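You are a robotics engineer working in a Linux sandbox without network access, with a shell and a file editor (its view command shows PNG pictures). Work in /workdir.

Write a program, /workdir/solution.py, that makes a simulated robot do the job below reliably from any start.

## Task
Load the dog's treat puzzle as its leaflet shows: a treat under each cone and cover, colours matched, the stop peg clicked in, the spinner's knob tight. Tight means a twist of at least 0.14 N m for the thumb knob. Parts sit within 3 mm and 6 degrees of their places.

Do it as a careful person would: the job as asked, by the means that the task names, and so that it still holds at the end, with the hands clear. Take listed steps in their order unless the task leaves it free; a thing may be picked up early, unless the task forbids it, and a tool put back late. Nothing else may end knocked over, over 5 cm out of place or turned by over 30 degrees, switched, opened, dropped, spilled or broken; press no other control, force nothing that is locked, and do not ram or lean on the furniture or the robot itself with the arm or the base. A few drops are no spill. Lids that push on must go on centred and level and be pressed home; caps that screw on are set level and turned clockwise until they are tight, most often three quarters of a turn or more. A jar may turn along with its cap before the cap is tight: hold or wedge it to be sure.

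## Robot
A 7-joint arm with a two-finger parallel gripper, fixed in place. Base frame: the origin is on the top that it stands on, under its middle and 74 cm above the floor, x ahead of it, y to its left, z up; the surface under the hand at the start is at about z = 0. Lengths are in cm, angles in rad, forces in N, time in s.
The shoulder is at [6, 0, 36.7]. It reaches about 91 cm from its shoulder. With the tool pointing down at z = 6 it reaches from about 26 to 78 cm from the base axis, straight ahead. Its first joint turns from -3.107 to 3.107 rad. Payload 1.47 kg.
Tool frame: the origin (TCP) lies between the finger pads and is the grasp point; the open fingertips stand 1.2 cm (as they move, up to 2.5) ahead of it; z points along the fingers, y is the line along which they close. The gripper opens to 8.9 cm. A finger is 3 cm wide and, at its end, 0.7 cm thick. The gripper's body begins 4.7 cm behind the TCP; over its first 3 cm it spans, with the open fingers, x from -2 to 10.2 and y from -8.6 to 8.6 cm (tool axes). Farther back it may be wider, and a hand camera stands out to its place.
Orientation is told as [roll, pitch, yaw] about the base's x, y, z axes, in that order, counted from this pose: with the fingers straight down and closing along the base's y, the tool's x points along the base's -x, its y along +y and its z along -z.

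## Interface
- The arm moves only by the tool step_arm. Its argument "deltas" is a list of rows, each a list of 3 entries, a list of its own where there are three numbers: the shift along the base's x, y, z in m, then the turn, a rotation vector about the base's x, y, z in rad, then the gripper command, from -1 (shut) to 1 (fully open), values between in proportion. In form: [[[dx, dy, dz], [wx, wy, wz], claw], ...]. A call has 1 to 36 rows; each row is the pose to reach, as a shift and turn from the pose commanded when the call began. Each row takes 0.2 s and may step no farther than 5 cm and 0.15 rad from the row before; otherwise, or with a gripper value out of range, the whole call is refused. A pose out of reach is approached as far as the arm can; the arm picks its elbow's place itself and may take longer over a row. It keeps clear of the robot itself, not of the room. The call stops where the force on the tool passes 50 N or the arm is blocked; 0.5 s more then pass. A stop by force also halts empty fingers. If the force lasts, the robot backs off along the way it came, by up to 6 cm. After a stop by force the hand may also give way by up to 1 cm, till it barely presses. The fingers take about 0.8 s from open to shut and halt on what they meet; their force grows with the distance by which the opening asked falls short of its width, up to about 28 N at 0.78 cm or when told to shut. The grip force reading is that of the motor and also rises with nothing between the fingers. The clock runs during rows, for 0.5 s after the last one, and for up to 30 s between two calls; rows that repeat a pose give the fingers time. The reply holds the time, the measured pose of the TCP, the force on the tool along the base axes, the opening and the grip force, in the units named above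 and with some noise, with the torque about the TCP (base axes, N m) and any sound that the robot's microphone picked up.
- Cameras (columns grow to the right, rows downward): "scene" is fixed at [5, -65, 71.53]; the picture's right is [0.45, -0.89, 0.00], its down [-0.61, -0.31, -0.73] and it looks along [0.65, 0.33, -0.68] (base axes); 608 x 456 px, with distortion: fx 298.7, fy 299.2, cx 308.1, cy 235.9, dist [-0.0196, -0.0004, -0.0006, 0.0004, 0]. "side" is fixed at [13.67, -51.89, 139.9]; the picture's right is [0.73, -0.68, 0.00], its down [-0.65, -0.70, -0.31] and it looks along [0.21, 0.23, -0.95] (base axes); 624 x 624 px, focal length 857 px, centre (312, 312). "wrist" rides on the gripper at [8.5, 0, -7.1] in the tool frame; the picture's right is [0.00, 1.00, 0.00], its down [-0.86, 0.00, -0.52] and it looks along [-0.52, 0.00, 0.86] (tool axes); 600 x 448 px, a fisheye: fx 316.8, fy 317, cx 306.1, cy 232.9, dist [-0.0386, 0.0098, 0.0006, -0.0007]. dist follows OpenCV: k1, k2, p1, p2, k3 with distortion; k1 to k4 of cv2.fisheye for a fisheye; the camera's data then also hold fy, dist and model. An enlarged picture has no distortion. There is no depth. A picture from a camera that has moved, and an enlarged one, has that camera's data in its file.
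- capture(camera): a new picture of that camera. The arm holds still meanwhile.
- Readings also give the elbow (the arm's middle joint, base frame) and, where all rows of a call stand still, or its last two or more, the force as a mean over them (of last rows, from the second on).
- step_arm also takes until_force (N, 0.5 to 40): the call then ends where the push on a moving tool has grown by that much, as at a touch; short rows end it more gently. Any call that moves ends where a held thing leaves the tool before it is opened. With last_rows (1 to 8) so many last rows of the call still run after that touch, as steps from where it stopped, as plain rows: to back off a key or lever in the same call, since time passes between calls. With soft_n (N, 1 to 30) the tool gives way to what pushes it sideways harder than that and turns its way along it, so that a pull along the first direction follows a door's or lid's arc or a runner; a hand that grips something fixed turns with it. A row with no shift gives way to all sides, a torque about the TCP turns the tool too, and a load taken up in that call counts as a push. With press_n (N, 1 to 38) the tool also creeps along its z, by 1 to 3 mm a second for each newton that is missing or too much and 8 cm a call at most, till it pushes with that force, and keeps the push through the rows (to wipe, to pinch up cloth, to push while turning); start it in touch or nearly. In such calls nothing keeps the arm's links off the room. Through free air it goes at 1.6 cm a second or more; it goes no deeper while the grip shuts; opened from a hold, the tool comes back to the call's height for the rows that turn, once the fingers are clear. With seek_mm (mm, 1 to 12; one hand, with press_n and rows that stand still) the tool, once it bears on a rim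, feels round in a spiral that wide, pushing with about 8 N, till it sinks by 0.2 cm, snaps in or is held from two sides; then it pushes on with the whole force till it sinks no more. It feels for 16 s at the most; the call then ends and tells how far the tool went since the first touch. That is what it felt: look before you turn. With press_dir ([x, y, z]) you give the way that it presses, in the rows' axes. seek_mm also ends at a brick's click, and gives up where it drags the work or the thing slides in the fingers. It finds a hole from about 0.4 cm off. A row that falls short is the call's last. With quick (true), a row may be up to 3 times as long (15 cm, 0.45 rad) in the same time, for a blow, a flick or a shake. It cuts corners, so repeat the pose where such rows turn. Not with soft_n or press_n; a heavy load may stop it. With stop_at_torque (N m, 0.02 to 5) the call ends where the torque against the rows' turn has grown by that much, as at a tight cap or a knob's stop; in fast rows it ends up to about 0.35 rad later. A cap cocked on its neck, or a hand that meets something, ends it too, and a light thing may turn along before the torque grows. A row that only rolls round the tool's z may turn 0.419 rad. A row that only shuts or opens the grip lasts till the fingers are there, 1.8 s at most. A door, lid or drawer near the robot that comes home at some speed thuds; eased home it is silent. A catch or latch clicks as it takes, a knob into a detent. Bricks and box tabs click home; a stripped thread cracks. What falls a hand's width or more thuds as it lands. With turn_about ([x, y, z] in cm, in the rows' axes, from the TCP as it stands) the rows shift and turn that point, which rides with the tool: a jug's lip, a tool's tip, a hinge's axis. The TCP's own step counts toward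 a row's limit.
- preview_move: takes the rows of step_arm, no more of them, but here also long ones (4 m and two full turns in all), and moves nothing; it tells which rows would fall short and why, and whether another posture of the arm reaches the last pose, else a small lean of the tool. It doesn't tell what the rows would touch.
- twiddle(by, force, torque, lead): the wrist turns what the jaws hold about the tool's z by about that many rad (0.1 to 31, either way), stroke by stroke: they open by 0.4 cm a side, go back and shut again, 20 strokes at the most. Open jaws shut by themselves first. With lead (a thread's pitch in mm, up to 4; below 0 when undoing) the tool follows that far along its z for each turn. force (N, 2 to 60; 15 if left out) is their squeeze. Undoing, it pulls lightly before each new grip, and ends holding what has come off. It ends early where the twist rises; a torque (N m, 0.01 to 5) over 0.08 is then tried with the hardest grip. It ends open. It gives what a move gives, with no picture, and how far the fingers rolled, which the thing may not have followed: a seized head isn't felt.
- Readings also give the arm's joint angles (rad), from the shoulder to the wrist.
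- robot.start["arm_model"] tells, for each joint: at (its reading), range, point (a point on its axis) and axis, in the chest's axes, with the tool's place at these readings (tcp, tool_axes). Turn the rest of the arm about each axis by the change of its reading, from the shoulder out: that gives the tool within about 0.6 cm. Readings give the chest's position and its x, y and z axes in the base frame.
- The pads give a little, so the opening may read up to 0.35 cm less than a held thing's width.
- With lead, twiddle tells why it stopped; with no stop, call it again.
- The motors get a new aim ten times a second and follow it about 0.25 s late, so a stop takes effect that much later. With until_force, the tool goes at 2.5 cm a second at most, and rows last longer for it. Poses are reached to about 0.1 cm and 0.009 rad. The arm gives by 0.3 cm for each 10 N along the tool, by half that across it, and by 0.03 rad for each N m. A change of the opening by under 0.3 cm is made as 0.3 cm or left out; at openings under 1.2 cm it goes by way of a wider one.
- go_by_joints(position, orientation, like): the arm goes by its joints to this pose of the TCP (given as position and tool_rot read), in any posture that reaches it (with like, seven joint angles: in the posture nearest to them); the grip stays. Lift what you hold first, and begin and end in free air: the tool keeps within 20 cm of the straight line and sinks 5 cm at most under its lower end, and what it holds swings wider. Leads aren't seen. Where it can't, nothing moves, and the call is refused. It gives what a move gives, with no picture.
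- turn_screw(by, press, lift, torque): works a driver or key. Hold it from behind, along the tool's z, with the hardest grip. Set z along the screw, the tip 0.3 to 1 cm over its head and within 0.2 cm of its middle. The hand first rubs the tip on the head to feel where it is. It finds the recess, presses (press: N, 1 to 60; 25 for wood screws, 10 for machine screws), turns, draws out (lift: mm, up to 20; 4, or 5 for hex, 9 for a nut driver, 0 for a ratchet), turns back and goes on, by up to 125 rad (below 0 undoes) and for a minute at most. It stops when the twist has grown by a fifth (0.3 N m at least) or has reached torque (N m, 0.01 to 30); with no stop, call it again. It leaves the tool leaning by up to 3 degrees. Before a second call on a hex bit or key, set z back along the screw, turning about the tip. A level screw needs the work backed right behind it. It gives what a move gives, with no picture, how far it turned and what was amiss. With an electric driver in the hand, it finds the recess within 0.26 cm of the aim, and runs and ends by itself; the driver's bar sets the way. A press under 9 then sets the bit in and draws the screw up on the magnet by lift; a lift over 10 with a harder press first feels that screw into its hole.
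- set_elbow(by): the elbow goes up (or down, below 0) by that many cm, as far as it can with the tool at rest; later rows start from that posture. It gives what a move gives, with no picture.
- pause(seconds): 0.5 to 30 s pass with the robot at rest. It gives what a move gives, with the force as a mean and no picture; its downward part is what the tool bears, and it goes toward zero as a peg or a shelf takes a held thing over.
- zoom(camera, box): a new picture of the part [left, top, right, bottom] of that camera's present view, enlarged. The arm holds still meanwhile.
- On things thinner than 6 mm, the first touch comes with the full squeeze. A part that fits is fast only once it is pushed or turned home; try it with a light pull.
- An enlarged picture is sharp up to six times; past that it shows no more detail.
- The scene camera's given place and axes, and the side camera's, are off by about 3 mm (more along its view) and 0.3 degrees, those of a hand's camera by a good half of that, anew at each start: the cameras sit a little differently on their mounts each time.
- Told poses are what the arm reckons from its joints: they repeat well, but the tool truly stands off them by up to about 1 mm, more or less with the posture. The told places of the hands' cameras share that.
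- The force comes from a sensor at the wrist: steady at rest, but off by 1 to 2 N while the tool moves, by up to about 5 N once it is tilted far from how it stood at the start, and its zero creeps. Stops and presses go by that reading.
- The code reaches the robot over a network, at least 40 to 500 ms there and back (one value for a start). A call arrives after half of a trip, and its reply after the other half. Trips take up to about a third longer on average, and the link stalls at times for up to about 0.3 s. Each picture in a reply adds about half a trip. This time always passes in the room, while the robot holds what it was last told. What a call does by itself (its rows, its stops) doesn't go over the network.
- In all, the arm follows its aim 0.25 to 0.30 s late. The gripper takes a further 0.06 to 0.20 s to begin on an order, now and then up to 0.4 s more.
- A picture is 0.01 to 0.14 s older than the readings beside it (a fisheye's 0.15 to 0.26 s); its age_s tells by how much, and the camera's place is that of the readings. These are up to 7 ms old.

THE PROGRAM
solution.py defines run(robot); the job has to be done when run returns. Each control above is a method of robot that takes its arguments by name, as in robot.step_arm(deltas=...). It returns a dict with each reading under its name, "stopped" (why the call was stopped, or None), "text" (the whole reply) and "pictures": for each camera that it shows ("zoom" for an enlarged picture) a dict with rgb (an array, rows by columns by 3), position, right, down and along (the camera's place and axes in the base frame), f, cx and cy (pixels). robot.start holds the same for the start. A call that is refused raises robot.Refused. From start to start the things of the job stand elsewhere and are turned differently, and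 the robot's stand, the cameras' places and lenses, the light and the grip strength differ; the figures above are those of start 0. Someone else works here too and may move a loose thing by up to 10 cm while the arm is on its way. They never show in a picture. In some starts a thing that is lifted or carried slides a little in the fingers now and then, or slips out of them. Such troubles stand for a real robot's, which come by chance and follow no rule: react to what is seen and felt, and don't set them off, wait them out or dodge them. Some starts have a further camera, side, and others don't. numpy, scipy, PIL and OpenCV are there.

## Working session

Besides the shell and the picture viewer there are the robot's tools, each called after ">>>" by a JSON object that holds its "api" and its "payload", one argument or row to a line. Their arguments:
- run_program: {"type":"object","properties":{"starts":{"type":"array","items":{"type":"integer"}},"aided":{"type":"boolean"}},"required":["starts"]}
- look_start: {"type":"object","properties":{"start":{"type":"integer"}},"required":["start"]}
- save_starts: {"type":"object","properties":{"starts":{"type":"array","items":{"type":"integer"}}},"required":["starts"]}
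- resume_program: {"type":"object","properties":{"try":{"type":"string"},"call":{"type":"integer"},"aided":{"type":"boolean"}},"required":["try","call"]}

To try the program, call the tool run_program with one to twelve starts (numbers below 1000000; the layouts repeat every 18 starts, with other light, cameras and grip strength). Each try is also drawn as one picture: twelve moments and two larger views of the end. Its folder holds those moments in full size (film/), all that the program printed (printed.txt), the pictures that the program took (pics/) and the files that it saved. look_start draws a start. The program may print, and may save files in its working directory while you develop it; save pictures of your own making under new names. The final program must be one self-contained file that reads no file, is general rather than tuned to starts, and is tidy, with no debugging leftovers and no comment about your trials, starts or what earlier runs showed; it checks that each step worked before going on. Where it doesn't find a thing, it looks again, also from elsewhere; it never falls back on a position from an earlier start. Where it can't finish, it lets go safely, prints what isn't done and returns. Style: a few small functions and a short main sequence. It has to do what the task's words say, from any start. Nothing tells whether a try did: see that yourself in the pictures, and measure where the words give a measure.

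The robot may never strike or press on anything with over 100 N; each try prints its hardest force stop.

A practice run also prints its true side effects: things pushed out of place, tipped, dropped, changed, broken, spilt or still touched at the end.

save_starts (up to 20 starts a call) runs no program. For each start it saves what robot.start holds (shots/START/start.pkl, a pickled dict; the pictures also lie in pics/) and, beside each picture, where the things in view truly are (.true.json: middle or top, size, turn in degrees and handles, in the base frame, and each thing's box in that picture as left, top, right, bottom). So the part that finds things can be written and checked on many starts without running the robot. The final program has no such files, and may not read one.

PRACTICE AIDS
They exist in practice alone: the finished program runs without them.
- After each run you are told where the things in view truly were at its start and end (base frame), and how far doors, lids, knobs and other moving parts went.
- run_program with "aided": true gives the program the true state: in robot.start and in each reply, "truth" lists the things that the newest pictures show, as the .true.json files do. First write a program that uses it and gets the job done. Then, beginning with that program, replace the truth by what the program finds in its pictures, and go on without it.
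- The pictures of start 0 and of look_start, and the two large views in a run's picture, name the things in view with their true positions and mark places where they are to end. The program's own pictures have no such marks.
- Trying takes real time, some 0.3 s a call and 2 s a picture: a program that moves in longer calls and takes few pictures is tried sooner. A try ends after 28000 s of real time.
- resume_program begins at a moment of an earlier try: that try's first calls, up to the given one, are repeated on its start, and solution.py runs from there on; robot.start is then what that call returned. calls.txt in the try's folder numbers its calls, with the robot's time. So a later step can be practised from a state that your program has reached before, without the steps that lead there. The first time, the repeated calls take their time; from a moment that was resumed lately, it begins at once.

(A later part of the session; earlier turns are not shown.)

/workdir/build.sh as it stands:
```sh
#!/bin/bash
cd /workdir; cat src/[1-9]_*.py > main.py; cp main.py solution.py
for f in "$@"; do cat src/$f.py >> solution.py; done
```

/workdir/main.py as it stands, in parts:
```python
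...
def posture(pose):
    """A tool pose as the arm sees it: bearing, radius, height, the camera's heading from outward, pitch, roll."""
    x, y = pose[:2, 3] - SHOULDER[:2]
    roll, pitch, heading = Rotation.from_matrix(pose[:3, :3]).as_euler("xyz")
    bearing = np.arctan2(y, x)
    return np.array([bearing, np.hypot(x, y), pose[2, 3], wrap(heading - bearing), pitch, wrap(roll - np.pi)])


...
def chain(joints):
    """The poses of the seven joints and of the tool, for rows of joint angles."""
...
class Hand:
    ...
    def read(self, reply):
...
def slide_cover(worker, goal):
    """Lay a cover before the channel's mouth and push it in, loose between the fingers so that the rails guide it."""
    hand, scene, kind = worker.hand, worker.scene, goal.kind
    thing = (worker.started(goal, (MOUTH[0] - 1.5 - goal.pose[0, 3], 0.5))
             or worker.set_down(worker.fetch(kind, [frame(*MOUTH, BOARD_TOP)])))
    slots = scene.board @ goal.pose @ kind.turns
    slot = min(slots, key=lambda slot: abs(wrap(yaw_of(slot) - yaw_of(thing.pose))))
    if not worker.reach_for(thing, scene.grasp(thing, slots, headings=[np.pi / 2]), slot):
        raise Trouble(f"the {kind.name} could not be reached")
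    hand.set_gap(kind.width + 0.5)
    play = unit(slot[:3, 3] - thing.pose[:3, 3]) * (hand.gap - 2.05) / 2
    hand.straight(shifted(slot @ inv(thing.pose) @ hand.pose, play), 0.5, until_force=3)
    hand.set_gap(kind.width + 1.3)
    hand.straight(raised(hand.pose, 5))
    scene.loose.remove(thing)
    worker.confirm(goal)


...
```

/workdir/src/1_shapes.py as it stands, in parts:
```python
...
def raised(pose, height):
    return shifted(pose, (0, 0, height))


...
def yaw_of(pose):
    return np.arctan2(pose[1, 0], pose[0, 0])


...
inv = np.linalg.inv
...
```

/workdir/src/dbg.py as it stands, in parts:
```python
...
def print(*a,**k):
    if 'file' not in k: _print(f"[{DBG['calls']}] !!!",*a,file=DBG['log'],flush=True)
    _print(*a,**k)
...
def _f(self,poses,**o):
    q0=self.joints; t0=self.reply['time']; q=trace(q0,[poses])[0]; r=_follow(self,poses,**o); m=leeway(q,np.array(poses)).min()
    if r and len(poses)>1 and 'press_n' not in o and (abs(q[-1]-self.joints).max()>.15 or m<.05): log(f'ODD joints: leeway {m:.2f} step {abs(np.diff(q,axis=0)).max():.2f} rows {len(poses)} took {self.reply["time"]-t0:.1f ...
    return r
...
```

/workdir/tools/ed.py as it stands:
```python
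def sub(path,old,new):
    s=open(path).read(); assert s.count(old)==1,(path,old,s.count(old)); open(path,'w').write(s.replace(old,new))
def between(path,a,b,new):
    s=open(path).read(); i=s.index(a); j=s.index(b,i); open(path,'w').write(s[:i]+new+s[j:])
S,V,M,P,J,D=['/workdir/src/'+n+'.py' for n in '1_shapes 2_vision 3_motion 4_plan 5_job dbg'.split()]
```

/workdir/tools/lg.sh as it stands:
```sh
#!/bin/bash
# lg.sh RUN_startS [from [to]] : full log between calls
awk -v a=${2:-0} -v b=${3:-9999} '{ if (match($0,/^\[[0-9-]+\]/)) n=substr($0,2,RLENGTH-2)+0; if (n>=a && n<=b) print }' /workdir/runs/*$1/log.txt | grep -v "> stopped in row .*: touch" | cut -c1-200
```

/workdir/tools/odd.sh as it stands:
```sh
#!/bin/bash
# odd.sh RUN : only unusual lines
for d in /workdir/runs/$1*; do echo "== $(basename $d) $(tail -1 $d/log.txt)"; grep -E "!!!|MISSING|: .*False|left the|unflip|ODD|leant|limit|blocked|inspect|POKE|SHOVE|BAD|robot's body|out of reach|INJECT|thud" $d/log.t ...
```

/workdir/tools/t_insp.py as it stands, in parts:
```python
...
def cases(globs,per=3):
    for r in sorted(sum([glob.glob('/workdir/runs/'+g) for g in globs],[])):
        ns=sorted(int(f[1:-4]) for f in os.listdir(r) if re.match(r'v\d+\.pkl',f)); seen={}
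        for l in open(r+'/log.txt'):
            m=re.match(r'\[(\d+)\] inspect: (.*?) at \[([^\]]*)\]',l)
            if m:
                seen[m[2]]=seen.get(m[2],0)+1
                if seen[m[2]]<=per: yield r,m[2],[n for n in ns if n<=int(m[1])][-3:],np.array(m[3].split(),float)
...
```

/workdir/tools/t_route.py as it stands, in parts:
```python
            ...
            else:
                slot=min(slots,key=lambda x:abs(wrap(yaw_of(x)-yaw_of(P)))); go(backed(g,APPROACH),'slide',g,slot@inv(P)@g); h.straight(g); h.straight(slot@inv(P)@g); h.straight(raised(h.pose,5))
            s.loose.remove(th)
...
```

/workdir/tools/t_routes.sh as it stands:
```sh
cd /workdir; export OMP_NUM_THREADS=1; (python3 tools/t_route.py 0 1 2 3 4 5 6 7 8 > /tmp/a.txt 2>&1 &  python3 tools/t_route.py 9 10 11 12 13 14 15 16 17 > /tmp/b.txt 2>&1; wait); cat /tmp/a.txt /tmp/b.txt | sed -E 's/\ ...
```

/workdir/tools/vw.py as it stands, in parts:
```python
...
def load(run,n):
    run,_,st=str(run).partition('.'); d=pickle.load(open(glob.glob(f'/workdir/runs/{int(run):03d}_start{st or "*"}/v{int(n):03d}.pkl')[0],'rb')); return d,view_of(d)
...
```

```bash
cd /workdir; export PYTHONPATH=tools:$PYTHONPATH; cat > tools/t_odd.py <<'EOF'
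from vw import *
import re
for f in sorted(sum((glob.glob(f'/workdir/runs/{r}*/log.txt') for r in sys.argv[1:]),[])):
    for l in open(f):
        if 'ODD' in l:
            a,b,c=[np.array(x.split(),float) for x in re.findall(r'\[([^\]]*)\]',l)[1:4]]; E=chain(np.array([a,b,c]))[:,3,:3,3]
            if np.linalg.norm(E[1]-E[2])>4 or 'leeway -' in l: print(f.split('/')[3],l.split(' from')[0].replace('ODD joints:',''),'elbow off',np.linalg.norm(E[1]-E[2]).round(1),a[:3],b[:3],c[:3])
EOF
python3 tools/t_odd.py 043 044 046 047; bash tools/lg.sh 047_start31 110 123 | cut -c1-260;  awk '$1>=112 && $1<=123' runs/047_start31/q.txt
```

```text
043_start10 [875]  leeway 0.35 step 0.34 rows 16 took 4.1 r 18 elbow off 34.6 [-0.37  0.4   0.94] [ 0.07 -1.04  0.67] [-1.71  1.06  2.44]
043_start10 [880]  leeway 0.31 step 0.05 rows 13 took 1.3 r 24 elbow off 8.1 [ 1.93 -0.55 -0.21] [ 2.4  -0.85  0.08] [ 2.05 -0.61 -0.15]
043_start10 [880]  leeway 0.31 step 0.05 rows 35 took 6.7 r 24 elbow off 8.2 [ 1.26 -0.1  -1.04] [ 2.4  -0.85  0.07] [ 2.05 -0.61 -0.15]
043_start10 [881]  leeway 0.31 step 0.07 rows 8 took 1.0 r 24 elbow off 8.2 [ 2.05 -0.61 -0.15] [ 2.41 -0.85  0.07] [ 2.05 -0.61 -0.15]
043_start10 [917]  leeway 0.66 step 0.33 rows 9 took 14.9 r 43 elbow off 4.1 [ 1.57  0.12 -1.38] [ 1.53 -0.06 -1.42] [ 1.9   0.07 -1.73]
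043_start10 [949]  leeway 0.33 step 0.06 rows 10 took 1.1 r 18 elbow off 10.5 [ 1.4  -0.92  0.47] [ 1.9  -0.99  0.6 ] [ 1.4  -0.92  0.47]
043_start10 [950]  leeway 0.33 step 0.06 rows 10 took 1.0 r 18 elbow off 10.5 [ 1.4  -0.92  0.47] [ 1.9  -0.99  0.6 ] [ 1.4  -0.92  0.47]
043_start10 [956]  leeway 0.19 step 0.22 rows 31 took 9.1 r 33 elbow off 26.9 [-1.31 -0.6   1.83] [-1.87  1.17  1.39] [-0.74  0.62  0.35]
043_start10 [1017]  leeway 0.32 step 0.07 rows 22 took 3.8 r 18 elbow off 10.6 [ 0.56 -0.86  0.19] [ 1.89 -1.    0.6 ] [ 1.39 -0.93  0.47]
043_start10 [1018]  leeway 0.33 step 0.06 rows 10 took 1.1 r 18 elbow off 10.5 [ 1.39 -0.93  0.47] [ 1.89 -0.99  0.6 ] [ 1.39 -0.92  0.47]
043_start10 [1019]  leeway 0.33 step 0.06 rows 10 took 1.1 r 18 elbow off 10.5 [ 1.39 -0.92  0.47] [ 1.89 -0.99  0.6 ] [ 1.39 -0.92  0.47]
043_start10 [1020]  leeway 0.38 step 0.15 rows 28 took 1.2 r 18 elbow off 27.8 [ 1.39 -0.92  0.47] [ 0.61  0.21 -0.89] [ 1.39 -0.92  0.47]
043_start10 [1021]  leeway 0.38 step 0.15 rows 28 took 1.1 r 18 elbow off 27.8 [ 1.39 -0.92  0.47] [ 0.61  0.21 -0.89] [ 1.39 -0.92  0.47]
043_start10 [1022]  leeway 0.38 step 0.15 rows 28 took 1.2 r 18 elbow off 27.8 [ 1.39 -0.92  0.47] [ 0.61  0.21 -0.89] [ 1.39 -0.92  0.47]
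043_start10 [1023]  leeway 0.38 step 0.15 rows 28 took 1.2 r 18 elbow off 27.8 [ 1.39 -0.92  0.47] [ 0.61  0.21 -0.89] [ 1.39 -0.92  0.47]
043_start10 [1024]  leeway 0.38 step 0.15 rows 28 took 1.1 r 18 elbow off 27.8 [ 1.39 -0.92  0.47] [ 0.61  0.21 -0.89] [ 1.39 -0.92  0.47]
043_start10 [1025]  leeway 0.38 step 0.15 rows 28 took 1.2 r 18 elbow off 27.8 [ 1.39 -0.92  0.47] [ 0.61  0.21 -0.89] [ 1.39 -0.92  0.47]
043_start10 [1026]  leeway 0.38 step 0.15 rows 28 took 1.2 r 18 elbow off 27.8 [ 1.39 -0.92  0.47] [ 0.61  0.21 -0.89] [ 1.39 -0.92  0.47]
043_start10 [1027]  leeway 0.38 step 0.15 rows 28 took 1.1 r 18 elbow off 27.8 [ 1.39 -0.92  0.47] [ 0.61  0.21 -0.89] [ 1.39 -0.92  0.47]
043_start10 [1028]  leeway 0.38 step 0.15 rows 28 took 1.1 r 18 elbow off 27.8 [ 1.39 -0.92  0.47] [ 0.61  0.21 -0.89] [ 1.39 -0.92  0.47]
043_start7 [515]  leeway 0.52 step 0.17 rows 24 took 8.6 r 35 elbow off 25.1 [-0.14  1.16 -0.76] [ 2.39  1.53 -0.94] [ 1.78  0.85 -0.76]
043_start9 [5]  leeway 0.47 step 0.09 rows 10 took 1.5 r 36 elbow off 6.6 [-0.8  -0.73  0.46] [-0.54 -0.72  0.65] [-0.92 -0.81  0.61]
044_start14 [55]  leeway 0.26 step 0.18 rows 14 took 4.8 r 23 elbow off 9.8 [0.03 0.76 1.05] [-1.14  0.23  1.61] [ 0.21 -0.07  0.71]
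044_start14 [136]  leeway 0.35 step 0.18 rows 9 took 3.2 r 21 elbow off 12.8 [ 0.06  0.21 -1.05] [ 0.73 -0.17 -1.1 ] [ 1.68  0.27 -1.8 ]
044_start14 [142]  leeway 0.48 step 0.29 rows 55 took 13.4 r 29 elbow off 5.4 [1.34 0.   0.05] [ 1.96  0.01 -1.36] [ 2.13 -0.17 -1.55]
044_start14 [235]  leeway 0.24 step 0.27 rows 32 took 8.9 r 19 elbow off 7.0 [ 0.29 -0.12  0.13] [ 0.14 -0.44  1.08] [ 0.54 -0.28  0.54]
044_start14 [504]  leeway 0.72 step 0.12 rows 8 took 2.8 r 38 elbow off 10.2 [ 1.98  0.95 -1.06] [ 2.33  0.91 -1.2 ] [ 2.12  0.59 -1.04]
044_start14 [504]  leeway 0.72 step 0.15 rows 30 took 8.3 r 38 elbow off 10.2 [ 1.12  0.24 -0.36] [ 2.33  0.91 -1.2 ] [ 2.12  0.59 -1.04]
044_start14 [570]  leeway 0.53 step 0.11 rows 14 took 4.3 r 28 elbow off 8.3 [ 1.68  0.36 -1.16] [ 2.28  0.83 -1.44] [ 2.24  0.56 -1.49]
044_start14 [570]  leeway 0.43 step 0.28 rows 36 took 9.8 r 28 elbow off 8.3 [ 0.2  -0.07 -0.03] [ 2.28  0.83 -1.44] [ 2.24  0.56 -1.49]
044_start16 [29]  leeway 0.37 step 0.33 rows 9 took 3.1 r 33 elbow off 5.0 [ 2.04  0.11 -0.77] [ 2.68  0.39 -1.07] [ 2.34  0.26 -0.77]
044_start16 [143]  leeway 0.00 step 0.19 rows 10 took 2.7 r 20 elbow off 14.7 [ 1.49 -0.22 -1.26] [ 1.51  0.25 -1.05] [ 2.27 -0.25 -2.08]
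044_start16 [167]  leeway -0.03 step 0.36 rows 3 took 1.5 r 33 elbow off 1.6 [ 2.49 -0.19 -1.35] [ 3.08 -0.14 -1.94] [ 2.98 -0.19 -1.86]
044_start16 [168]  leeway -0.35 step 0.07 rows 11 took 2.9 r 33 elbow off 8.3 [ 2.98 -0.19 -1.86] [ 3.4  -0.37 -2.37] [ 3.06 -0.61 -2.06]
044_start16 [180]  leeway 0.00 step 0.52 rows 22 took 5.0 r 35 elbow off 24.0 [ 0.09 -0.11  1.04] [-0.65 -0.51  2.02] [0.26 0.44 1.03]
044_start16 [398]  leeway 0.75 step 0.15 rows 16 took 4.4 r 42 elbow off 5.6 [0.94 0.65 0.  ] [ 2.3   0.72 -1.03] [ 2.12  0.56 -0.88]
044_start16 [641]  leeway 0.23 step 0.28 rows 55 took 13.1 r 27 elbow off 8.2 [ 1.72  0.1  -0.15] [ 1.95 -0.36 -1.42] [ 2.   -0.62 -1.57]
044_start9 [5]  leeway 0.67 step 0.05 rows 13 took 4.0 r 30 elbow off 9.0 [-1.32 -0.36  0.87] [-0.73 -0.82  0.79] [-0.36 -0.64  0.48]
044_start9 [213]  leeway 0.27 step 0.23 rows 11 took 4.0 r 39 elbow off 4.7 [ 1.37  0.09 -0.86] [ 0.64  0.38 -0.69] [ 0.23  0.3  -0.33]
044_start9 [439]  leeway 0.12 step 0.51 rows 11 took 3.8 r 37 elbow off 13.5 [-0.83 -0.57  0.55] [-2.39 -0.47  2.31] [-0.47  0.2   0.21]
044_start9 [445]  leeway 0.11 step 0.52 rows 11 took 3.7 r 37 elbow off 12.1 [-0.82 -0.57  0.53] [-2.26 -0.36  2.18] [-0.7   0.13  0.41]
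046_start18 [7]  leeway 0.47 step 0.18 rows 24 took 7.1 r 29 elbow off 7.0 [-1.01  0.48  0.56] [-0.53 -1.02  0.53] [-0.27 -0.94  0.33]
046_start20 [326]  leeway 0.69 step 0.32 rows 24 took 7.4 r 35 elbow off 35.0 [-0.62  0.7   0.96] [ 2.26  1.17 -1.4 ] [0.11 0.18 0.61]
047_start31 [119]  leeway -0.04 step 0.37 rows 5 took 1.7 r 30 elbow off 1.7 [-2.15  0.29  0.81] [-3.09  0.21  1.85] [-3.02  0.26  1.76]
047_start32 [92]  leeway 0.65 step 0.15 rows 26 took 7.5 r 38 elbow off 15.5 [ 1.74  0.4  -0.98] [ 2.4   1.09 -1.26] [ 2.11  0.59 -1.03]
047_start34 [362]  leeway 0.54 step 0.28 rows 55 took 14.2 r 29 elbow off 5.0 [ 0.94  0.03 -0.07] [ 1.46 -0.32 -1.43] [ 1.5  -0.48 -1.52]
[112] measure: yellow cover  (n139 s1.00 e0.024) err [ 0.04  0.07 -0.  ] yaw 0.6
[119] ODD joints: leeway -0.04 step 0.37 rows 5 took 1.7 r 30 from [-2.15  0.29  0.81  2.78 -0.93  0.26 -0.36] expected [-3.09  0.21  1.85  2.84 -0.53  0.41 -0.66] got [-3.02  0.26  1.76  2.84 -0.64  
[120]   > out of reach, approached as far as the arm can: row 1 F [0.4, -0.4, 0.1] M [0.06, 0.05, 0.01] gap 3.49
[122] regroup: unflip for [-1.01 30.13 13.99 -1.71 -0.52 -0.  ]  q [-0.82 -0.04 -0.05  2.06 -0.49  1.37  2.13]
113 237.2 -1.33 47.02 11.6 1.25 0.0 0.0 -2.187 0.574 0.852 2.199 -0.712 0.674 -0.75 -1.6 -17.59 59.4
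114 239.9 -1.33 47.08 7.14 1.25 0.0 0.0 -2.086 0.67 0.724 2.173 -0.82 0.597 -0.679 -1.51 -20.2 57.2
115 241.0 -1.32 47.08 7.15 1.25 0.0 0.0 -2.084 0.67 0.724 2.173 -0.82 0.597 -0.677 -1.4 -20.3 57.2
116 248.9 -1.14 30.87 7.15 1.06 0.0 0.0 -2.154 0.323 0.808 2.738 -0.929 0.29 -0.382 2.1 -12.7 63.28
117 250.4 -1.11 29.59 7.15 1.04 0.0 0.0 -2.145 0.293 0.812 2.779 -0.934 0.264 -0.363 2.7 -12.1 63.69
118 251.5 -1.11 29.61 7.15 1.04 0.0 0.0 -2.145 0.293 0.812 2.779 -0.934 0.264 -0.363 2.7 -12.1 63.69
119 253.2 -1.11 29.62 12.12 1.03 0.0 0.0 -3.018 0.255 1.758 2.836 -0.635 0.431 -0.588 0.2 -5.9 65.3
120 254.3 -1.11 29.61 12.11 1.04 0.0 0.0 -3.016 0.255 1.756 2.836 -0.635 0.431 -0.588 0.31 -5.91 65.32
121 259.1 -1.13 41.99 35.02 1.04 0.0 0.0 -2.288 -0.379 1.03 2.154 0.342 1.211 -1.323 14.89 3.31 64.9
122 263.9 -1.13 42.04 34.93 -1.71 -0.52 -0.0 -0.822 -0.044 -0.052 2.063 -0.492 1.372 2.131 8.48 -3.09 66.19
123 266.8 -1.01 30.09 14.05 -1.72 -0.52 0.0 -0.738 0.019 0.002 2.665 -0.682 0.812 2.552 10.29 -3.88 65.92
```

```bash
cd /workdir; export PYTHONPATH=tools:$PYTHONPATH; cat > /tmp/e.py <<'EOF'
from ed import *
sub(J,"headings=[np.pi / 2]), slot):","headings=[np.pi / 2]), slot, raised(slot, 5)):")
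sub(J,"(hand.gap - 2.05) / 2","(hand.gap - 2.12) / 2")
T='/workdir/tools/t_route.py'
sub(T,"'slide',g,slot@inv(P)@g)","'slide',g,slot@inv(P)@g,raised(slot@inv(P)@g,5))")
sub('/workdir/tools/odd.sh',"|out of reach|","|")
sub('/workdir/tools/odd.sh',"|unflip|ODD|","|")
EOF
python3 /tmp/e.py; ./build.sh; bash tools/t_routes.sh | grep -v "HITS \[\] FAILS \[\]"; ./build.sh dbg; cp -r src bak/src_048
```

```text
(no output)
```

>>> {"api": "run_program", "payload": {
  "starts": [45,46,47,49,50,52],
  "aided": true
}}

```text
start 45: the program ran to its end; ended at 850 s after 357 calls; force stops 0; side effects: none; picture: runs/048_start45/film.png
truly, at the start (base frame, cm): puzzle board middle [45.1, -13.6, 2.8], turned 142.0 degrees; liver treat middle [65.8, -8.5, 0.8], turned 149.0 degrees; liver treat middle [76.7, -18.8, 0.8], turned -164.0 degrees; liver treat middle [77.1, -33.2, 0.8], turned -127.0 degrees; liver treat middle [62.6, -25.6, 0.8], turned -97.0 degrees; liver treat middle [71.5, -25.4, 0.8], turned -37.0 degrees; wooden cone middle [59.6, -45.9, 2.6], turned 156.0 degrees; wooden cone middle [72.6, -43.8, 2.6], turned 124.0 degrees; wooden cone middle [62.1, -35.2, 2.6], turned 153.0 degrees; sliding cover middle [27.4, 17.3, 1.7], turned 128.0 degrees; sliding cover middle [46.8, 14.2, 1.7], turned 97.0 degrees; bone spinner middle [20.3, -0.1, 0.8], turned 150.0 degrees; stop peg middle [29.7, 7.7, 1.6], turned 155.0 degrees; thumb knob middle [34.8, 13.1, 1.4], turned 142.0 degrees; puzzle leaflet middle [30.1, -34.2, 13.3], turned 133.0 degrees
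truly, at the end (base frame, cm): puzzle board middle [44.6, -13.3, 2.8], turned 141.0 degrees; liver treat middle [42.3, -20.2, 1.7], turned 127.0 degrees; liver treat middle [49.2, -18.8, 1.7], turned -175.0 degrees; liver treat middle [49.1, -25.7, 1.7], turned 163.0 degrees; liver treat middle [51.1, -10.6, 1.7], turned -42.0 degrees; liver treat middle [57.5, -15.8, 1.7], turned 39.0 degrees; wooden cone middle [49.3, -25.8, 5.3], turned 164.0 degrees; wooden cone middle [42.2, -20.2, 5.3], turned -138.0 degrees; wooden cone middle [49.2, -18.6, 5.3], turned 160.0 degrees; sliding cover middle [57.5, -15.7, 4.4], turned 141.0 degrees; sliding cover middle [51.3, -10.7, 4.4], turned 141.0 degrees; bone spinner middle [35.2, -11.4, 3.5], turned 143.0 degrees; stop peg middle [44.4, -5.2, 3.1], turned -169.0 degrees; thumb knob middle [35.1, -11.5, 5.8], turned 75.0 degrees; puzzle leaflet middle [30.1, -34.2, 13.3], turned 133.0 degrees
Trouble: the spinner is not in its place.

start 46: the program ran to its end; ended at 806 s after 345 calls; force stops 0; side effects: none; picture: runs/048_start46/film.png
truly, at the start (base frame, cm): puzzle board middle [47.8, 6.2, 2.8], turned 177.0 degrees; liver treat middle [55.2, 26.7, 0.8], turned -166.0 degrees; liver treat middle [73.4, 15.6, 0.8], turned -123.0 degrees; liver treat middle [84.4, 18.7, 0.8], turned -117.0 degrees; liver treat middle [68.3, 20.1, 0.8], turned -83.0 degrees; liver treat middle [78.3, 5.7, 0.8], turned 6.0 degrees; wooden cone middle [75.1, -5.7, 2.6], turned 149.0 degrees; wooden cone middle [84.6, 7.3, 2.6], turned -159.0 degrees; wooden cone middle [69.9, 2.7, 2.6], turned 161.0 degrees; sliding cover middle [16.8, 23.8, 1.7], turned 142.0 degrees; sliding cover middle [32.6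, 24.2, 1.7], turned 154.0 degrees; bone spinner middle [20.2, -2.8, 0.8], turned -160.0 degrees; stop peg middle [21.8, 10.8, 1.6], turned 173.0 degrees; thumb knob middle [27.0, 14.9, 1.4], turned 158.0 degrees; puzzle leaflet middle [33.5, -24.0, 13.3], turned 175.0 degrees
truly, at the end (base frame, cm): puzzle board middle [47.7, 6.0, 2.8], turned 178.0 degrees; liver treat middle [50.1, -0.9, 1.7], turned 161.0 degrees; liver treat middle [51.4, 12.0, 1.7], turned -57.0 degrees; liver treat middle [54.7, 4.4, 1.7], turned 175.0 degrees; liver treat middle [58.9, -1.2, 1.7], turned -104.0 degrees; liver treat middle [59.6, 11.7, 1.7], turned 90.0 degrees; wooden cone middle [58.9, -1.2, 5.3], turned 158.0 degrees; wooden cone middle [50.0, -0.9, 5.3], turned -75.0 degrees; wooden cone middle [54.8, 4.5, 5.3], turned 170.0 degrees; sliding cover middle [59.5, 11.8, 4.4], turned 178.0 degrees; sliding cover middle [51.5, 12.1, 4.4], turned 178.0 degrees; bone spinner middle [39.0, 1.8, 3.5], turned 176.0 degrees; stop peg middle [42.8, 12.4, 3.1], turned 131.0 degrees; thumb knob middle [39.1, 1.9, 5.8], turned 130.0 degrees; puzzle leaflet middle [33.5, -24.0, 13.3], turned 175.0 degrees

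start 47: the program ran to its end; ended at 859 s after 362 calls; force stops 0; side effects: none; picture: runs/048_start47/film.png
truly, at the start (base frame, cm): puzzle board middle [46.4, -12.2, 2.8], turned 119.0 degrees; liver treat middle [69.1, -20.7, 0.8], turned 112.0 degrees; liver treat middle [73.2, -16.0, 0.8], turned 146.0 degrees; liver treat middle [79.8, -18.7, 0.8], turned -176.0 degrees; liver treat middle [62.4, -28.4, 0.8], turned -77.0 degrees; liver treat middle [74.3, -28.6, 0.8], turned -39.0 degrees; wooden cone middle [63.1, -42.1, 2.6], turned 120.0 degrees; wooden cone middle [70.3, -38.2, 2.6], turned 164.0 degrees; wooden cone middle [57.8, -36.6, 2.6], turned 167.0 degrees; sliding cover middle [38.9, 22.1, 1.7], turned 143.0 degrees; sliding cover middle [31.7, 10.6, 1.7], turned 113.0 degrees; bone spinner middle [19.9, -1.3, 0.8], turned 121.0 degrees; stop peg middle [29.8, 3.4, 1.6], turned 148.0 degrees; thumb knob middle [23.2, 12.9, 1.4], turned 151.0 degrees; puzzle leaflet middle [29.0, -33.2, 13.3], turned 138.0 degrees
truly, at the end (base frame, cm): puzzle board middle [46.4, -12.2, 2.8], turned 120.0 degrees; liver treat middle [48.8, -19.0, 1.7], turned 98.0 degrees; liver treat middle [46.1, -25.6, 1.7], turned 127.0 degrees; liver treat middle [41.7, -17.9, 1.7], turned 82.0 degrees; liver treat middle [53.4, -12.2, 1.7], turned 11.0 degrees; liver treat middle [57.5, -19.2, 1.7], turned 15.0 degrees; wooden cone middle [46.1, -25.5, 5.3], turned 121.0 degrees; wooden cone middle [41.6, -17.7, 5.3], turned 168.0 degrees; wooden cone middle [48.7, -18.9, 5.3], turned 174.0 degrees; sliding cover middle [57.4, -19.2, 4.4], turned 119.0 degrees; sliding cover middle [53.5, -12.2, 4.4], turned 120.0 degrees;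 bone spinner middle [38.3, -7.0, 3.5], turned -59.0 degrees; stop peg middle [49.2, -4.7, 3.1], turned 79.0 degrees; thumb knob middle [38.2, -7.1, 5.8], turned 106.0 degrees; puzzle leaflet middle [29.0, -33.2, 13.3], turned 138.0 degrees
Trouble: the spinner is not in its place.

start 49: the program ran to its end; ended at 824 s after 331 calls; force stops 0; side effects: none; picture: runs/048_start49/film.png
truly, at the start (base frame, cm): puzzle board middle [24.2, -38.9, 2.8], turned -95.0 degrees; liver treat middle [10.4, -15.9, 0.8], turned -86.0 degrees; liver treat middle [17.8, -17.1, 0.8], turned -48.0 degrees; liver treat middle [23.5, -4.5, 0.8], turned -5.0 degrees; liver treat middle [31.3, -15.4, 0.8], turned 51.0 degrees; liver treat middle [23.2, -16.7, 0.8], turned 75.0 degrees; wooden cone middle [35.0, -9.7, 2.6], turned -90.0 degrees; wooden cone middle [22.6, 2.7, 2.6], turned -80.0 degrees; wooden cone middle [38.1, -17.7, 2.6], turned -81.0 degrees; sliding cover middle [22.2, -75.9, 1.7], turned -106.0 degrees; sliding cover middle [5.9, -57.6, 1.7], turned -123.0 degrees; bone spinner middle [37.8, -63.3, 0.8], turned -74.0 degrees; stop peg middle [26.4, -62.7, 1.6], turned -126.0 degrees; thumb knob middle [17.7, -65.5, 1.4], turned -99.0 degrees
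truly, at the end (base frame, cm): puzzle board middle [24.2, -38.8, 2.8], turned -95.0 degrees; liver treat middle [26.1, -31.9, 1.7], turned -56.0 degrees; liver treat middle [18.3, -34.9, 1.7], turned -7.0 degrees; liver treat middle [18.9, -26.9, 1.7], turned 36.0 degrees; liver treat middle [32.0, -27.9, 1.7], turned -14.0 degrees; liver treat middle [31.3, -36.7, 1.7], turned 99.0 degrees; wooden cone middle [31.8, -27.9, 5.3], turned -114.0 degrees; wooden cone middle [31.1, -36.9, 5.3], turned -144.0 degrees; wooden cone middle [26.0, -31.9, 5.3], turned -101.0 degrees; sliding cover middle [18.9, -26.8, 4.4], turned -95.0 degrees; sliding cover middle [18.3, -34.9, 4.4], turned -95.0 degrees; bone spinner middle [27.9, -47.8, 3.5], turned -95.0 degrees; stop peg middle [17.6, -43.5, 3.1], turned -65.0 degrees; thumb knob middle [28.0, -47.7, 5.8], turned -78.0 degrees; puzzle leaflet middle [54.7, -28.2, 13.3], turned -82.0 degrees

start 50: the program ran to its end; ended at 994 s after 336 calls; force stops 0; side effects: none; picture: runs/048_start50/film.png
truly, at the start (base frame, cm): puzzle board middle [28.5, 13.2, 2.8], turned -88.0 degrees; liver treat middle [11.9, 34.3, 0.8], turned -72.0 degrees; liver treat middle [19.2, 36.4, 0.8], turned -18.0 degrees; liver treat middle [20.0, 47.7, 0.8], turned -6.0 degrees; liver treat middle [25.4, 34.6, 0.8], turned 26.0 degrees; liver treat middle [13.2, 27.0, 0.8], turned 66.0 degrees; wooden cone middle [41.5, 37.7, 2.6], turned -112.0 degrees; wooden cone middle [32.9, 41.3, 2.6], turned -86.0 degrees; wooden cone middle [32.3, 34.3, 2.6], turned -82.0 degrees; sliding cover middle [14.9, -24.1, 1.7], turned -93.0 degrees; sliding cover middle [17.2, -11.6, 1.7], turned -122.0 degrees;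 bone spinner middle [41.1, -13.8, 0.8], turned -95.0 degrees; stop peg middle [27.4, -12.3, 1.6], turned -77.0 degrees; thumb knob middle [32.0, -19.4, 1.4], turned -114.0 degrees
truly, at the end (base frame, cm): puzzle board middle [27.0, 12.9, 2.8], turned -93.0 degrees; liver treat middle [34.0, 15.0, 1.7], turned -118.0 degrees; liver treat middle [28.6, 19.8, 1.7], turned -35.0 degrees; liver treat middle [21.5, 24.6, 1.7], turned -83.0 degrees; liver treat middle [21.1, 16.6, 1.7], turned -24.0 degrees; liver treat middle [34.4, 23.9, 1.7], turned 13.0 degrees; wooden cone middle [34.3, 24.0, 5.3], turned -117.0 degrees; wooden cone middle [34.0, 15.0, 5.3], turned -137.0 degrees; wooden cone middle [28.6, 19.8, 5.3], turned -96.0 degrees; sliding cover middle [21.4, 24.6, 4.4], turned -93.0 degrees; sliding cover middle [21.0, 16.6, 4.4], turned -93.0 degrees; bone spinner middle [31.2, 4.1, 3.5], turned 87.0 degrees; stop peg middle [20.6, 7.9, 3.2], turned -64.0 degrees; thumb knob middle [31.1, 4.2, 5.8], turned -117.0 degrees; puzzle leaflet middle [58.8, 5.2, 13.3], turned -96.0 degrees

start 52: the program ran to its end; ended at 1016 s after 372 calls; force stops 0; side effects: none; picture: runs/048_start52/film.png
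truly, at the start (base frame, cm): puzzle board middle [26.1, 21.1, 2.8], turned -78.0 degrees; liver treat middle [18.0, 43.6, 0.8], turned -51.0 degrees; liver treat middle [8.6, 48.1, 0.8], turned -86.0 degrees; liver treat middle [14.5, 58.3, 0.8], turned -21.0 degrees; liver treat middle [25.6, 43.4, 0.8], turned 21.0 degrees; liver treat middle [20.6, 51.2, 0.8], turned 43.0 degrees; wooden cone middle [42.1, 49.5, 2.6], turned -112.0 degrees; wooden cone middle [29.1, 60.5, 2.6], turned -114.0 degrees; wooden cone middle [32.4, 47.6, 2.6], turned -76.0 degrees; sliding cover middle [18.4, -12.4, 1.7], turned -105.0 degrees; sliding cover middle [21.2, -3.6, 1.7], turned -93.0 degrees; bone spinner middle [35.5, -9.5, 0.8], turned -89.0 degrees; stop peg middle [31.9, -0.3, 1.6], turned -81.0 degrees; thumb knob middle [29.3, -11.6, 1.4], turned -86.0 degrees; puzzle leaflet middle [53.8, 11.9, 13.3], turned -89.0 degrees
truly, at the end (base frame, cm): puzzle board middle [25.7, 20.8, 2.8], turned -79.0 degrees; liver treat middle [18.9, 23.2, 1.7], turned -140.0 degrees; liver treat middle [31.9, 24.5, 1.7], turned -130.0 degrees; liver treat middle [25.6, 28.0, 1.7], turned -43.0 degrees; liver treat middle [30.2, 33.3, 1.7], turned 16.0 degrees; liver treat middle [17.4, 31.0, 1.7], turned -23.0 degrees; wooden cone middle [30.2, 33.3, 5.3], turned -114.0 degrees; wooden cone middle [31.8, 24.5, 5.3], turned -128.0 degrees; wooden cone middle [25.5, 27.9, 5.3], turned -86.0 degrees; sliding cover middle [17.5, 31.1, 4.4], turned -79.0 degrees; sliding cover middle [18.9, 23.2, 4.4], turned -79.0 degrees; bone spinner middle [31.6, 13.3, 3.5], turned 101.0 degrees; stop peg middle [20.5, 14.6, 3.1], turned -57.0 degrees; thumb knob middle [31.6, 13.3, 5.8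], turned -27.0 degrees; puzzle leaflet middle [53.8, 11.9, 13.3], turned -89.0 degrees
Trouble: the spinner is not in its place.
```

```bash
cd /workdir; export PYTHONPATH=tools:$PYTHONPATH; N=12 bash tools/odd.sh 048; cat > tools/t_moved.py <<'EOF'
import sys,glob,pickle,numpy as np,re
for d in sorted(sum((glob.glob(f'/workdir/runs/{r}*') for r in sys.argv[1:]),[])):
    last=None; L=open(d+'/log.txt').read().split('\n')
    for f in sorted(glob.glob(d+'/v*.pkl')):
        n=int(f[-7:-4]); b=[t for t in pickle.load(open(f,'rb'))['truth'] or [] if 'board' in t['name']]
        if not b: continue
        p=np.array(b[0]['centre'][:2]+[b[0]['yaw']])
        if last is not None and (np.hypot(*(p-last[1])[:2])>.15 or abs(p-last[1])[2]>1):
            ev=[re.sub(r'\(n.*','',l)[:50] for l in L if (m:=re.match(r'\[(\d+)\] (measure|grip|lower|insert|touch|poke)',l)) and last[0]<=int(m[1])<=n]
            print(d[-11:],last[0],n,(p-last[1]).round(1),ev[-3:])
        last=n,p
EOF
python3 tools/t_moved.py 046 047 048
```

```text
== 048_start45 [357] cpu 43
[38] grip: treat False gap 4.04 f 0.1 r62 psi -0.3 lean -0 t=77.4
[46] inspect: treat at [ 62.62 -25.53] known [65.85 -8.46 0.8 ] q1.1 tilt 0 err [0.05 0.04 0. ] ; [ 76.76 -18.82 0.8 ] q1.1 tilt 0
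[280] !!! Trouble: the spinner is not in its place.
[285] poke: POKE from [ 29.87 -12.15 3.62] by [ 0.46 0.68 -0. ] ended [0.4 0.65]
[289] measure: yellow cover MISSING err [-0.12 0.03 -0. ] yaw -0.1
[299] measure: purple cone MISSING err [ 0.01 -0.04 0.02]
== 048_start46 [345] cpu 30
[65] confirm: seen [0.57 0.19] RESULT treat [0.51 0.26 0. ] yaw -0 tilt 0 t=130.3 BAD
[75] confirm: seen [0.26 0.14] RESULT treat [0.21 0.25 0. ] yaw -0 tilt 0 t=152.2 BAD
== 048_start47 [362] cpu 33
[44] confirm: seen [ 0.35 -0.07] RESULT treat [ 0.33 0.07 -0. ] yaw 0 tilt 0 t=92.7 BAD
[84] confirm: seen [-0.16 -0.41] RESULT treat [-0.23 -0.37 -0. ] yaw -0 tilt 0 t=174.9 BAD
[269] !!! Trouble: the spinner is not in its place.
[274] poke: POKE from [33.01 -4.91 3.62] by [ 0.65 0.42 -0. ] ended [0.58 0.36]
[286] measure: purple cone MISSING err [ 0.07 -0.03 0.02]
== 048_start49 [331] cpu 37
[32] confirm: seen [0.35 0.02] RESULT treat [ 0.31 -0.1 -0. ] yaw -0 tilt 0 t=71.3 BAD
[90] confirm: seen [-0.14 0.07] RESULT treat [-0.31 0.08 -0. ] yaw 0 tilt 0 t=202.0 BAD
[187] measure: purple cone MISSING err [ 2.37 -1.9 0. ]
[187] grip: purple cone False gap 4.25 f 0.1 r37 psi -0.1 lean 0 t=399.3
[196] inspect: purple cone at [ 38.17 -17.6 ] known [ 35.83 -15.59 2.6 ] q2.0 tilt 0 err [0.03 0.11 0. ] truth [([35.0, -9.7, 2.6]
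== 048_start50 [336] cpu 32
[34] confirm: seen [ 0.33 -0.01] RESULT treat [ 0.38 0.08 -0. ] yaw 0 tilt 0 t=90.9 BAD
== 048_start52 [372] cpu 42
[40] grip: treat False gap 3.96 f 0.0 r45 psi -0.0 lean -0 t=94.9
[49] inspect: treat at [17.89 43.64] known [14.5 58.5 0.8] q1.1 tilt 0 err [0. 0.2 0. ] ; [25.55 43.46 0.8 ] q1.0 tilt 0 err [-0.0
[300] !!! Trouble: the spinner is not in its place.
[305] poke: POKE from [36.95 10.82 3.62] by [-1.23 -0.51 -0. ] ended [-1.26 -0.5 ]
047_start27 14 17 [ 1.1 -2.8  1. ] ['[17] measure: treat  ']
047_start29 333 354 [-0.2  0.   1. ] ['[335] lower: 1.09 (tool z 8.2)', '[347] insert: IN at [-0.14  0.01  0.75]', '[354] measure: thumb knob  ']
047_start32 282 305 [-0.2 -0.1 -1. ] ['[284] lower: 0.76 (tool z 8.3)', '[297] insert: IN at [-0.08 -0.06  0.75]', '[305] measure: thumb knob  ']
047_start34 320 342 [-0.4 -0.2 -1. ] ['[322] lower: 1.13 (tool z 8.3)', '[335] insert: IN at [-0.15 -0.25  0.81]', '[342] measure: thumb knob  ']
048_start45 317 338 [-0.5  0.3 -1. ] ['[319] lower: 1.12 (tool z 8.3)', '[330] insert: IN at [-0.16  0.15  0.86]', '[338] measure: thumb knob  ']
048_start46 304 326 [-0.1 -0.2  1. ] ['[306] lower: 1.09 (tool z 8.2)', '[319] insert: IN at [-0.2  -0.    0.78]', '[326] measure: thumb knob  ']
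048_start50 277 315 [-1.4 -0.2 -5. ] ['[295] lower: 1.21 (tool z 8.3)', '[308] insert: IN at [-0.65 -0.28  0.88]', '[315] measure: thumb knob  ']
048_start52 338 353 [-0.3 -0.3 -1. ] ['[340] lower: 1.05 (tool z 8.2)', '[346] insert: IN at [ 0.   -0.13  0.76]', '[353] measure: thumb knob  ']
```

```bash
cd /workdir; export PYTHONPATH=tools:$PYTHONPATH; bash tools/lg.sh 048_start50 288 316 | cut -c1-150; awk '$1>=293 && $1<=314' runs/048_start50/q.txt | cut -d' ' -f1-15 | sed -n '1,3p;14,22p'; bash tools/lg.sh 048_start45 266 288 | cut -c1-150; cat > /tmp/t.py <<'EOF'
from vw import *
for st in ('45','47','52'):
  for f in sorted(glob.glob(f'/workdir/runs/048_start{st}/v*.pkl')):
    d=pickle.load(open(f,'rb')); T={t['name']:t for t in d['truth']}
    if 'bone spinner' in T and (d['load'] and d['load'][0]==7 or len(d['fitted'])==11):
        L=d['load']; print(st,f[-7:-4],T['bone spinner']['centre'],T['bone spinner']['yaw'],T['bone spinner']['tilt'],'board',T.get('puzzle board',{}).get('yaw'),round(np.degrees(yaw_of(d['board'])),1),L and (np.degrees(yaw_of(d['tool']@L[1])).round(1),np.degrees(yaw_of(L[1])).round(1)),posture(d['tool'])[[1,3,4]])
EOF
python3 /tmp/t.py
```

```text
[288] push: 6 at [33.04  4.67  9.23] F [3.1, 0.8, -0.4]
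[289] push: 6 at [33.03  4.68  9.04] F [-0.3, 0.8, 3.3]
[290] push: 6 at [33.13  4.69  9.01] F [-5.7, 0.2, 19.3]
[291] push: 6 at [32.87  4.68  9.22] F [0.4, 0.6, 0.4]
[292] push: 2 at [32.89  4.7   9.22] F [-0.2, 0.7, -0.1]
[295] lower: 1.21 (tool z 8.3)
[296] push: 6 at [33.39  4.75  9.46] F [-3.2, 0.1, 10.6]
[297] push: 6 at [33.27  4.74  9.49] F [-0.2, 0.6, 0.3]
[298] push: 6 at [33.31  4.75  9.46] F [-3.7, 1.6, 12.7]
[299] push: 6 at [33.17  4.72  9.56] F [-0.3, 0.9, -0.2]
[300] push: 6 at [33.11  4.73  9.42] F [-2.7, 0.1, 6.1]
[301] push: 6 at [33.08  4.72  9.39] F [-2.7, 0.0, 6.2]
[302] push: 6 at [33.06  4.72  9.37] F [-2.4, -0.1, 5.1]
[303] push: 6 at [32.91  4.68  9.23] F [-0.3, 0.6, -0.2]
[304] push: 6 at [32.88  4.66  9.02] F [-1.1, -0.8, -0.5]
[305] push: 6 at [32.9   4.66  9.02] F [-7.9, -2.1, 17.0]
[306] push: 6 at [32.55  4.48  9.2 ] F [-1.8, -2.3, -0.2]
[307] push: 6 at [32.6   4.5   9.05] F [-4.2, -1.2, 7.1]
[308] push: 2 at [32.55  4.45  9.16] F [-0.1, 1.1, 0.1]
[308] insert: IN at [-0.65 -0.28  0.88]
[309]   > fingers rolled: 18.5 | strokes: 7 F [-0.6, 0.4, 0.2] M [-0.06, -0.1, -0.01] gap 4.81
[310]   > fingers rolled: 15.708 | strokes: 6 F [-0.1, 0.1, 0.4] M [-0.01, -0.03, -0.01] gap 4.76
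[311]   > fingers rolled: 4.485 | strokes: 4 | stopped: the twist at the wrist rose to the torque asked for F [0.0, -0.2, 0.0] M [0.04, -0.02, -0.01] 
[315] check_board: True (n323 s0.81 e0.068) err [ 0.1  -0.05] 0.5
[315] measure: thumb knob  (n81 s1.00 e0.039) err [ 0.06 -0.06  0.  ]
[315] confirm: seen [ 0.02 -0.06] RESULT thumb knob [-0.03  0.05 -0.  ] yaw -0 tilt 0 t=928.7
293 724.2 0.17 27.33 10.27 0.13 0.0 -0.0 -0.454 -0.061 0.67 2.941 0.136 0.251 -0.215
294 725.6 0.17 27.75 10.26 0.13 0.0 -0.0 -0.466 -0.047 0.67 2.927 0.101 0.251 -0.194
295 728.2 0.17 27.76 9.49 0.13 0.0 -0.0 -0.496 0.002 0.665 2.925 -0.024 0.215 -0.106
306 751.5 0.17 26.93 9.2 0.13 0.0 -0.0 -0.501 -0.005 0.672 2.951 0.009 0.197 -0.138
307 753.6 0.17 26.98 9.05 0.13 -0.0 0.0 -0.506 0.009 0.667 2.951 -0.026 0.183 -0.115
308 755.8 0.17 26.92 9.16 0.13 -0.0 0.0 -0.504 -0.002 0.672 2.955 0.014 0.185 -0.145
309 820.3 0.17 25.89 8.88 -2.67 -0.0 0.02 -0.14 -0.009 0.298 2.985 -0.086 0.164 2.749
310 884.8 0.16 25.55 8.69 -2.68 -0.01 0.0 -0.101 -0.005 0.262 2.988 -0.038 0.166 2.714
311 920.4 0.16 25.47 8.51 0.06 0.0 -0.0 -0.075 0.003 0.232 2.993 -0.047 0.148 -0.017
312 921.8 0.16 25.47 8.51 0.06 0.0 -0.0 -0.075 0.003 0.232 2.993 -0.047 0.148 -0.017
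313 923.8 0.16 25.42 13.55 0.05 0.0 -0.0 -0.003 -0.29 0.216 3.004 0.134 0.429 -0.138
314 928.7 0.05 28.01 15.34 1.72 -0.52 -0.0 0.67 -0.145 -0.932 2.745 0.511 0.785 -2.433
[267] grip: spinner True gap 3.0 f 21.4 r14 psi -0.2 lean -22 t=520.7
[270] check_board: True (n77 s1.00 e0.016) err [-0.07 -0.13] -0.2
[272] lower: -0.02 (tool z 5.8)
[273] push: 6 at [ 35.71 -12.03   5.8 ] F [-2.2, 0.8, 5.8]
[274] push: 6 at [ 35.7  -12.04   5.8 ] F [-1.1, 1.5, 5.5]
[275] push: 6 at [ 35.7  -12.03   5.8 ] F [-0.7, -0.1, 5.2]
[276] push: 2 at [ 35.67 -12.02   5.8 ] F [1.1, -1.1, 2.3]
[276] insert: IN at [ 0.04  0.01 -0.03]
[280] check_board: True (n189 s0.87 e0.047) err [-0.1  -0.16] -0.1
[280] measure: spinner  (n137 s1.00 e0.029) err [-0.07  0.01  0.02] yaw -0.0
[280] confirm TROUBLE the spinner is not in its place (n137 s1.00 e0.029)
[280] !!! Trouble: the spinner is not in its place.
[285] poke: POKE from [ 29.87 -12.15   3.62] by [ 0.46  0.68 -0.  ] ended [0.4  0.65]
[287] check_board: True (n230 s0.94 e0.042) err [-0.07 -0.15] -0.1
[287] measure: spinner  (n148 s1.00 e0.031) err [0.02 0.01 0.02] yaw -0.3
[287] confirm: seen [ 0.05 -0.16] RESULT spinner [ 0.03  0.01 -0.02] yaw 2 tilt 0 t=565.4
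45 264 [20.3, -0.1, 0.8] 150.0 0 board 142.0 141.7 None [15.63 -0.17  0.38]
45 270 [35.6, -11.9, 8.0] 147.0 1 board 142.0 141.7 (np.float64(141.6), np.float64(-160.3)) [32.05  0.03  0.38]
45 280 [35.6, -12.0, 3.5] 146.0 0 board 142.0 141.8 None [32.21 -1.7  -0.53]
45 287 [35.6, -11.9, 3.5] 144.0 0 board 142.0 141.9 None [32.19 -1.71 -0.53]
45 289 [35.6, -11.9, 3.5] 144.0 0 board 142.0 141.9 None [53.21 -1.26 -0.52]
45 292 [35.6, -11.9, 3.5] 144.0 0 board 142.0 141.9 None [54.38  1.66 -0.52]
45 295 [35.6, -11.9, 3.5] 144.0 0 board 142.0 141.8 None [47.2  -1.67 -0.52]
45 297 [35.6, -11.9, 3.5] 144.0 0 board 142.0 141.9 None [39.37 -1.68 -0.53]
45 299 [35.6, -11.9, 3.5] 144.0 0 board 142.0 142.1 None [49.56 -0.    0.  ]
45 301 [35.6, -11.9, 3.5] 144.0 0 board 142.0 141.6 None [47.65  1.56  0.  ]
45 303 [35.6, -11.9, 3.5] 144.0 0 board 142.0 142.2 None [44.15  0.    0.  ]
45 305 [35.6, -11.9, 3.5] 144.0 0 board 142.0 141.7 None [53.01  0.    0.  ]
45 307 [35.6, -11.9, 3.5] 144.0 0 board 142.0 141.7 None [32.23 -1.71 -0.53]
47 242 [19.9, -1.3, 0.8] 121.0 0 board 119.0 119.2 None [15.53 -0.53  0.53]
47 249 [38.3, -7.0, 8.0] -57.0 0 board 119.0 119.2 (np.float64(-61.0), np.float64(-159.1)) [32.89  2.61  0.52]
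47 269 [38.3, -7.0, 3.5] -57.0 0 board 119.0 119.2 None [33.4  -1.7  -0.53]
47 276 [38.4, -7.0, 3.5] -59.0 0 board 119.0 119.4 None [33.28 -1.71 -0.52]
47 279 [38.4, -7.0, 3.5] -59.0 0 board 119.0 119.4 None [53.8   1.26 -0.53]
47 282 [38.4, -7.0, 3.5] -59.0 0 board 119.0 119.2 None [47.91 -1.27 -0.53]
47 284 [38.4, -7.0, 3.5] -59.0 0 board 119.0 119.6 None [43.58 -1.68 -0.52]
47 286 [38.4, -7.0, 3.5] -59.0 0 board 119.0 119.3 None [48.58 -0.    0.  ]
47 288 [38.4, -7.0, 3.5] -59.0 0 board 119.0 119.0 None [46.76  1.56  0.  ]
47 290 [38.4, -7.0, 3.5] -59.0 0 board 119.0 119.8 None [41.76  0.01 -0.  ]
47 292 [38.4, -7.0, 3.5] -59.0 0 board 119.0 119.4 None [49.4  -0.01  0.01]
47 294 [38.4, -7.0, 3.5] -59.0 0 board 119.0 119.1 None [33.31 -1.7  -0.53]
52 276 [35.5, -9.5, 0.8] -89.0 0 board -78.0 -78.2 None [30.98 -1.25 -0.01]
52 283 [31.9, 13.8, 8.2] 106.0 0 board -78.0 -78.2 (np.float64(-78.0), np.float64(180.0)) [29.36  1.3   0.  ]
52 300 [32.1, 13.7, 3.5] 113.0 0 board -78.0 -77.9 None [29.79 -1.71 -0.52]
52 308 [32.1, 13.7, 3.5] 103.0 0 board -78.0 -77.8 None [29.83  1.71 -0.52]
52 310 [32.1, 13.7, 3.5] 103.0 0 board -78.0 -77.8 None [33.38  1.71 -0.52]
52 315 [32.1, 13.7, 3.5] 103.0 0 board -78.0 -78.0 None [27.11 -1.73 -0.53]
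52 317 [32.1, 13.7, 3.5] 103.0 0 board -78.0 -78.2 None [21.37 -1.75 -0.52]
52 319 [32.1, 13.7, 3.5] 103.0 0 board -78.0 -77.9 None [36.31 -0.    0.  ]
52 321 [32.1, 13.7, 3.5] 103.0 0 board -78.0 -77.6 None [38.1  0.   0. ]
52 323 [32.1, 13.7, 3.5] 103.0 0 board -78.0 -77.8 None [43.43  0.    0.  ]
52 325 [32.1, 13.7, 3.5] 103.0 0 board -78.0 -78.1 None [29.78 -1.71 -0.52]
```

```bash
cd /workdir; export PYTHONPATH=tools:$PYTHONPATH; grep -h "MISSING" runs/04[678]*/log.txt | cut -c1-140; for a in 45/289 45/299 47/286; do :; done; python3 tools/vw.py 48.45 289:130 299:130 48.47/286:130
```

```text
[251] measure: blue cone MISSING (n100 s0.79 e0.076)(n0 s0.00 e0.300) err [7.16 0.97 0.02]
[253] measure: blue cone MISSING (n100 s0.81 e0.085)(n0 s0.00 e0.300) err [7.18 0.86 0.02]
[256] measure: blue cone MISSING (n101 s0.81 e0.072)(n0 s0.00 e0.300) err [7.21 1.04 0.02]
[208] measure: yellow cover MISSING (n8 s1.00 e0.009) err [ 0.05  0.05 -0.  ] yaw -0.1
[289] measure: yellow cover MISSING (n12 s1.00 e0.008) err [-0.12  0.03 -0.  ] yaw -0.1
[299] measure: purple cone MISSING (n95 s0.83 e0.065)(n7 s0.78 e0.065) err [ 0.01 -0.04  0.02]
[286] measure: purple cone MISSING (n90 s0.78 e0.074)(n7 s0.78 e0.070) err [ 0.07 -0.03  0.02]
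[187] measure: purple cone MISSING (n21 s0.17 e0.250) err [ 2.37 -1.9   0.  ]
```

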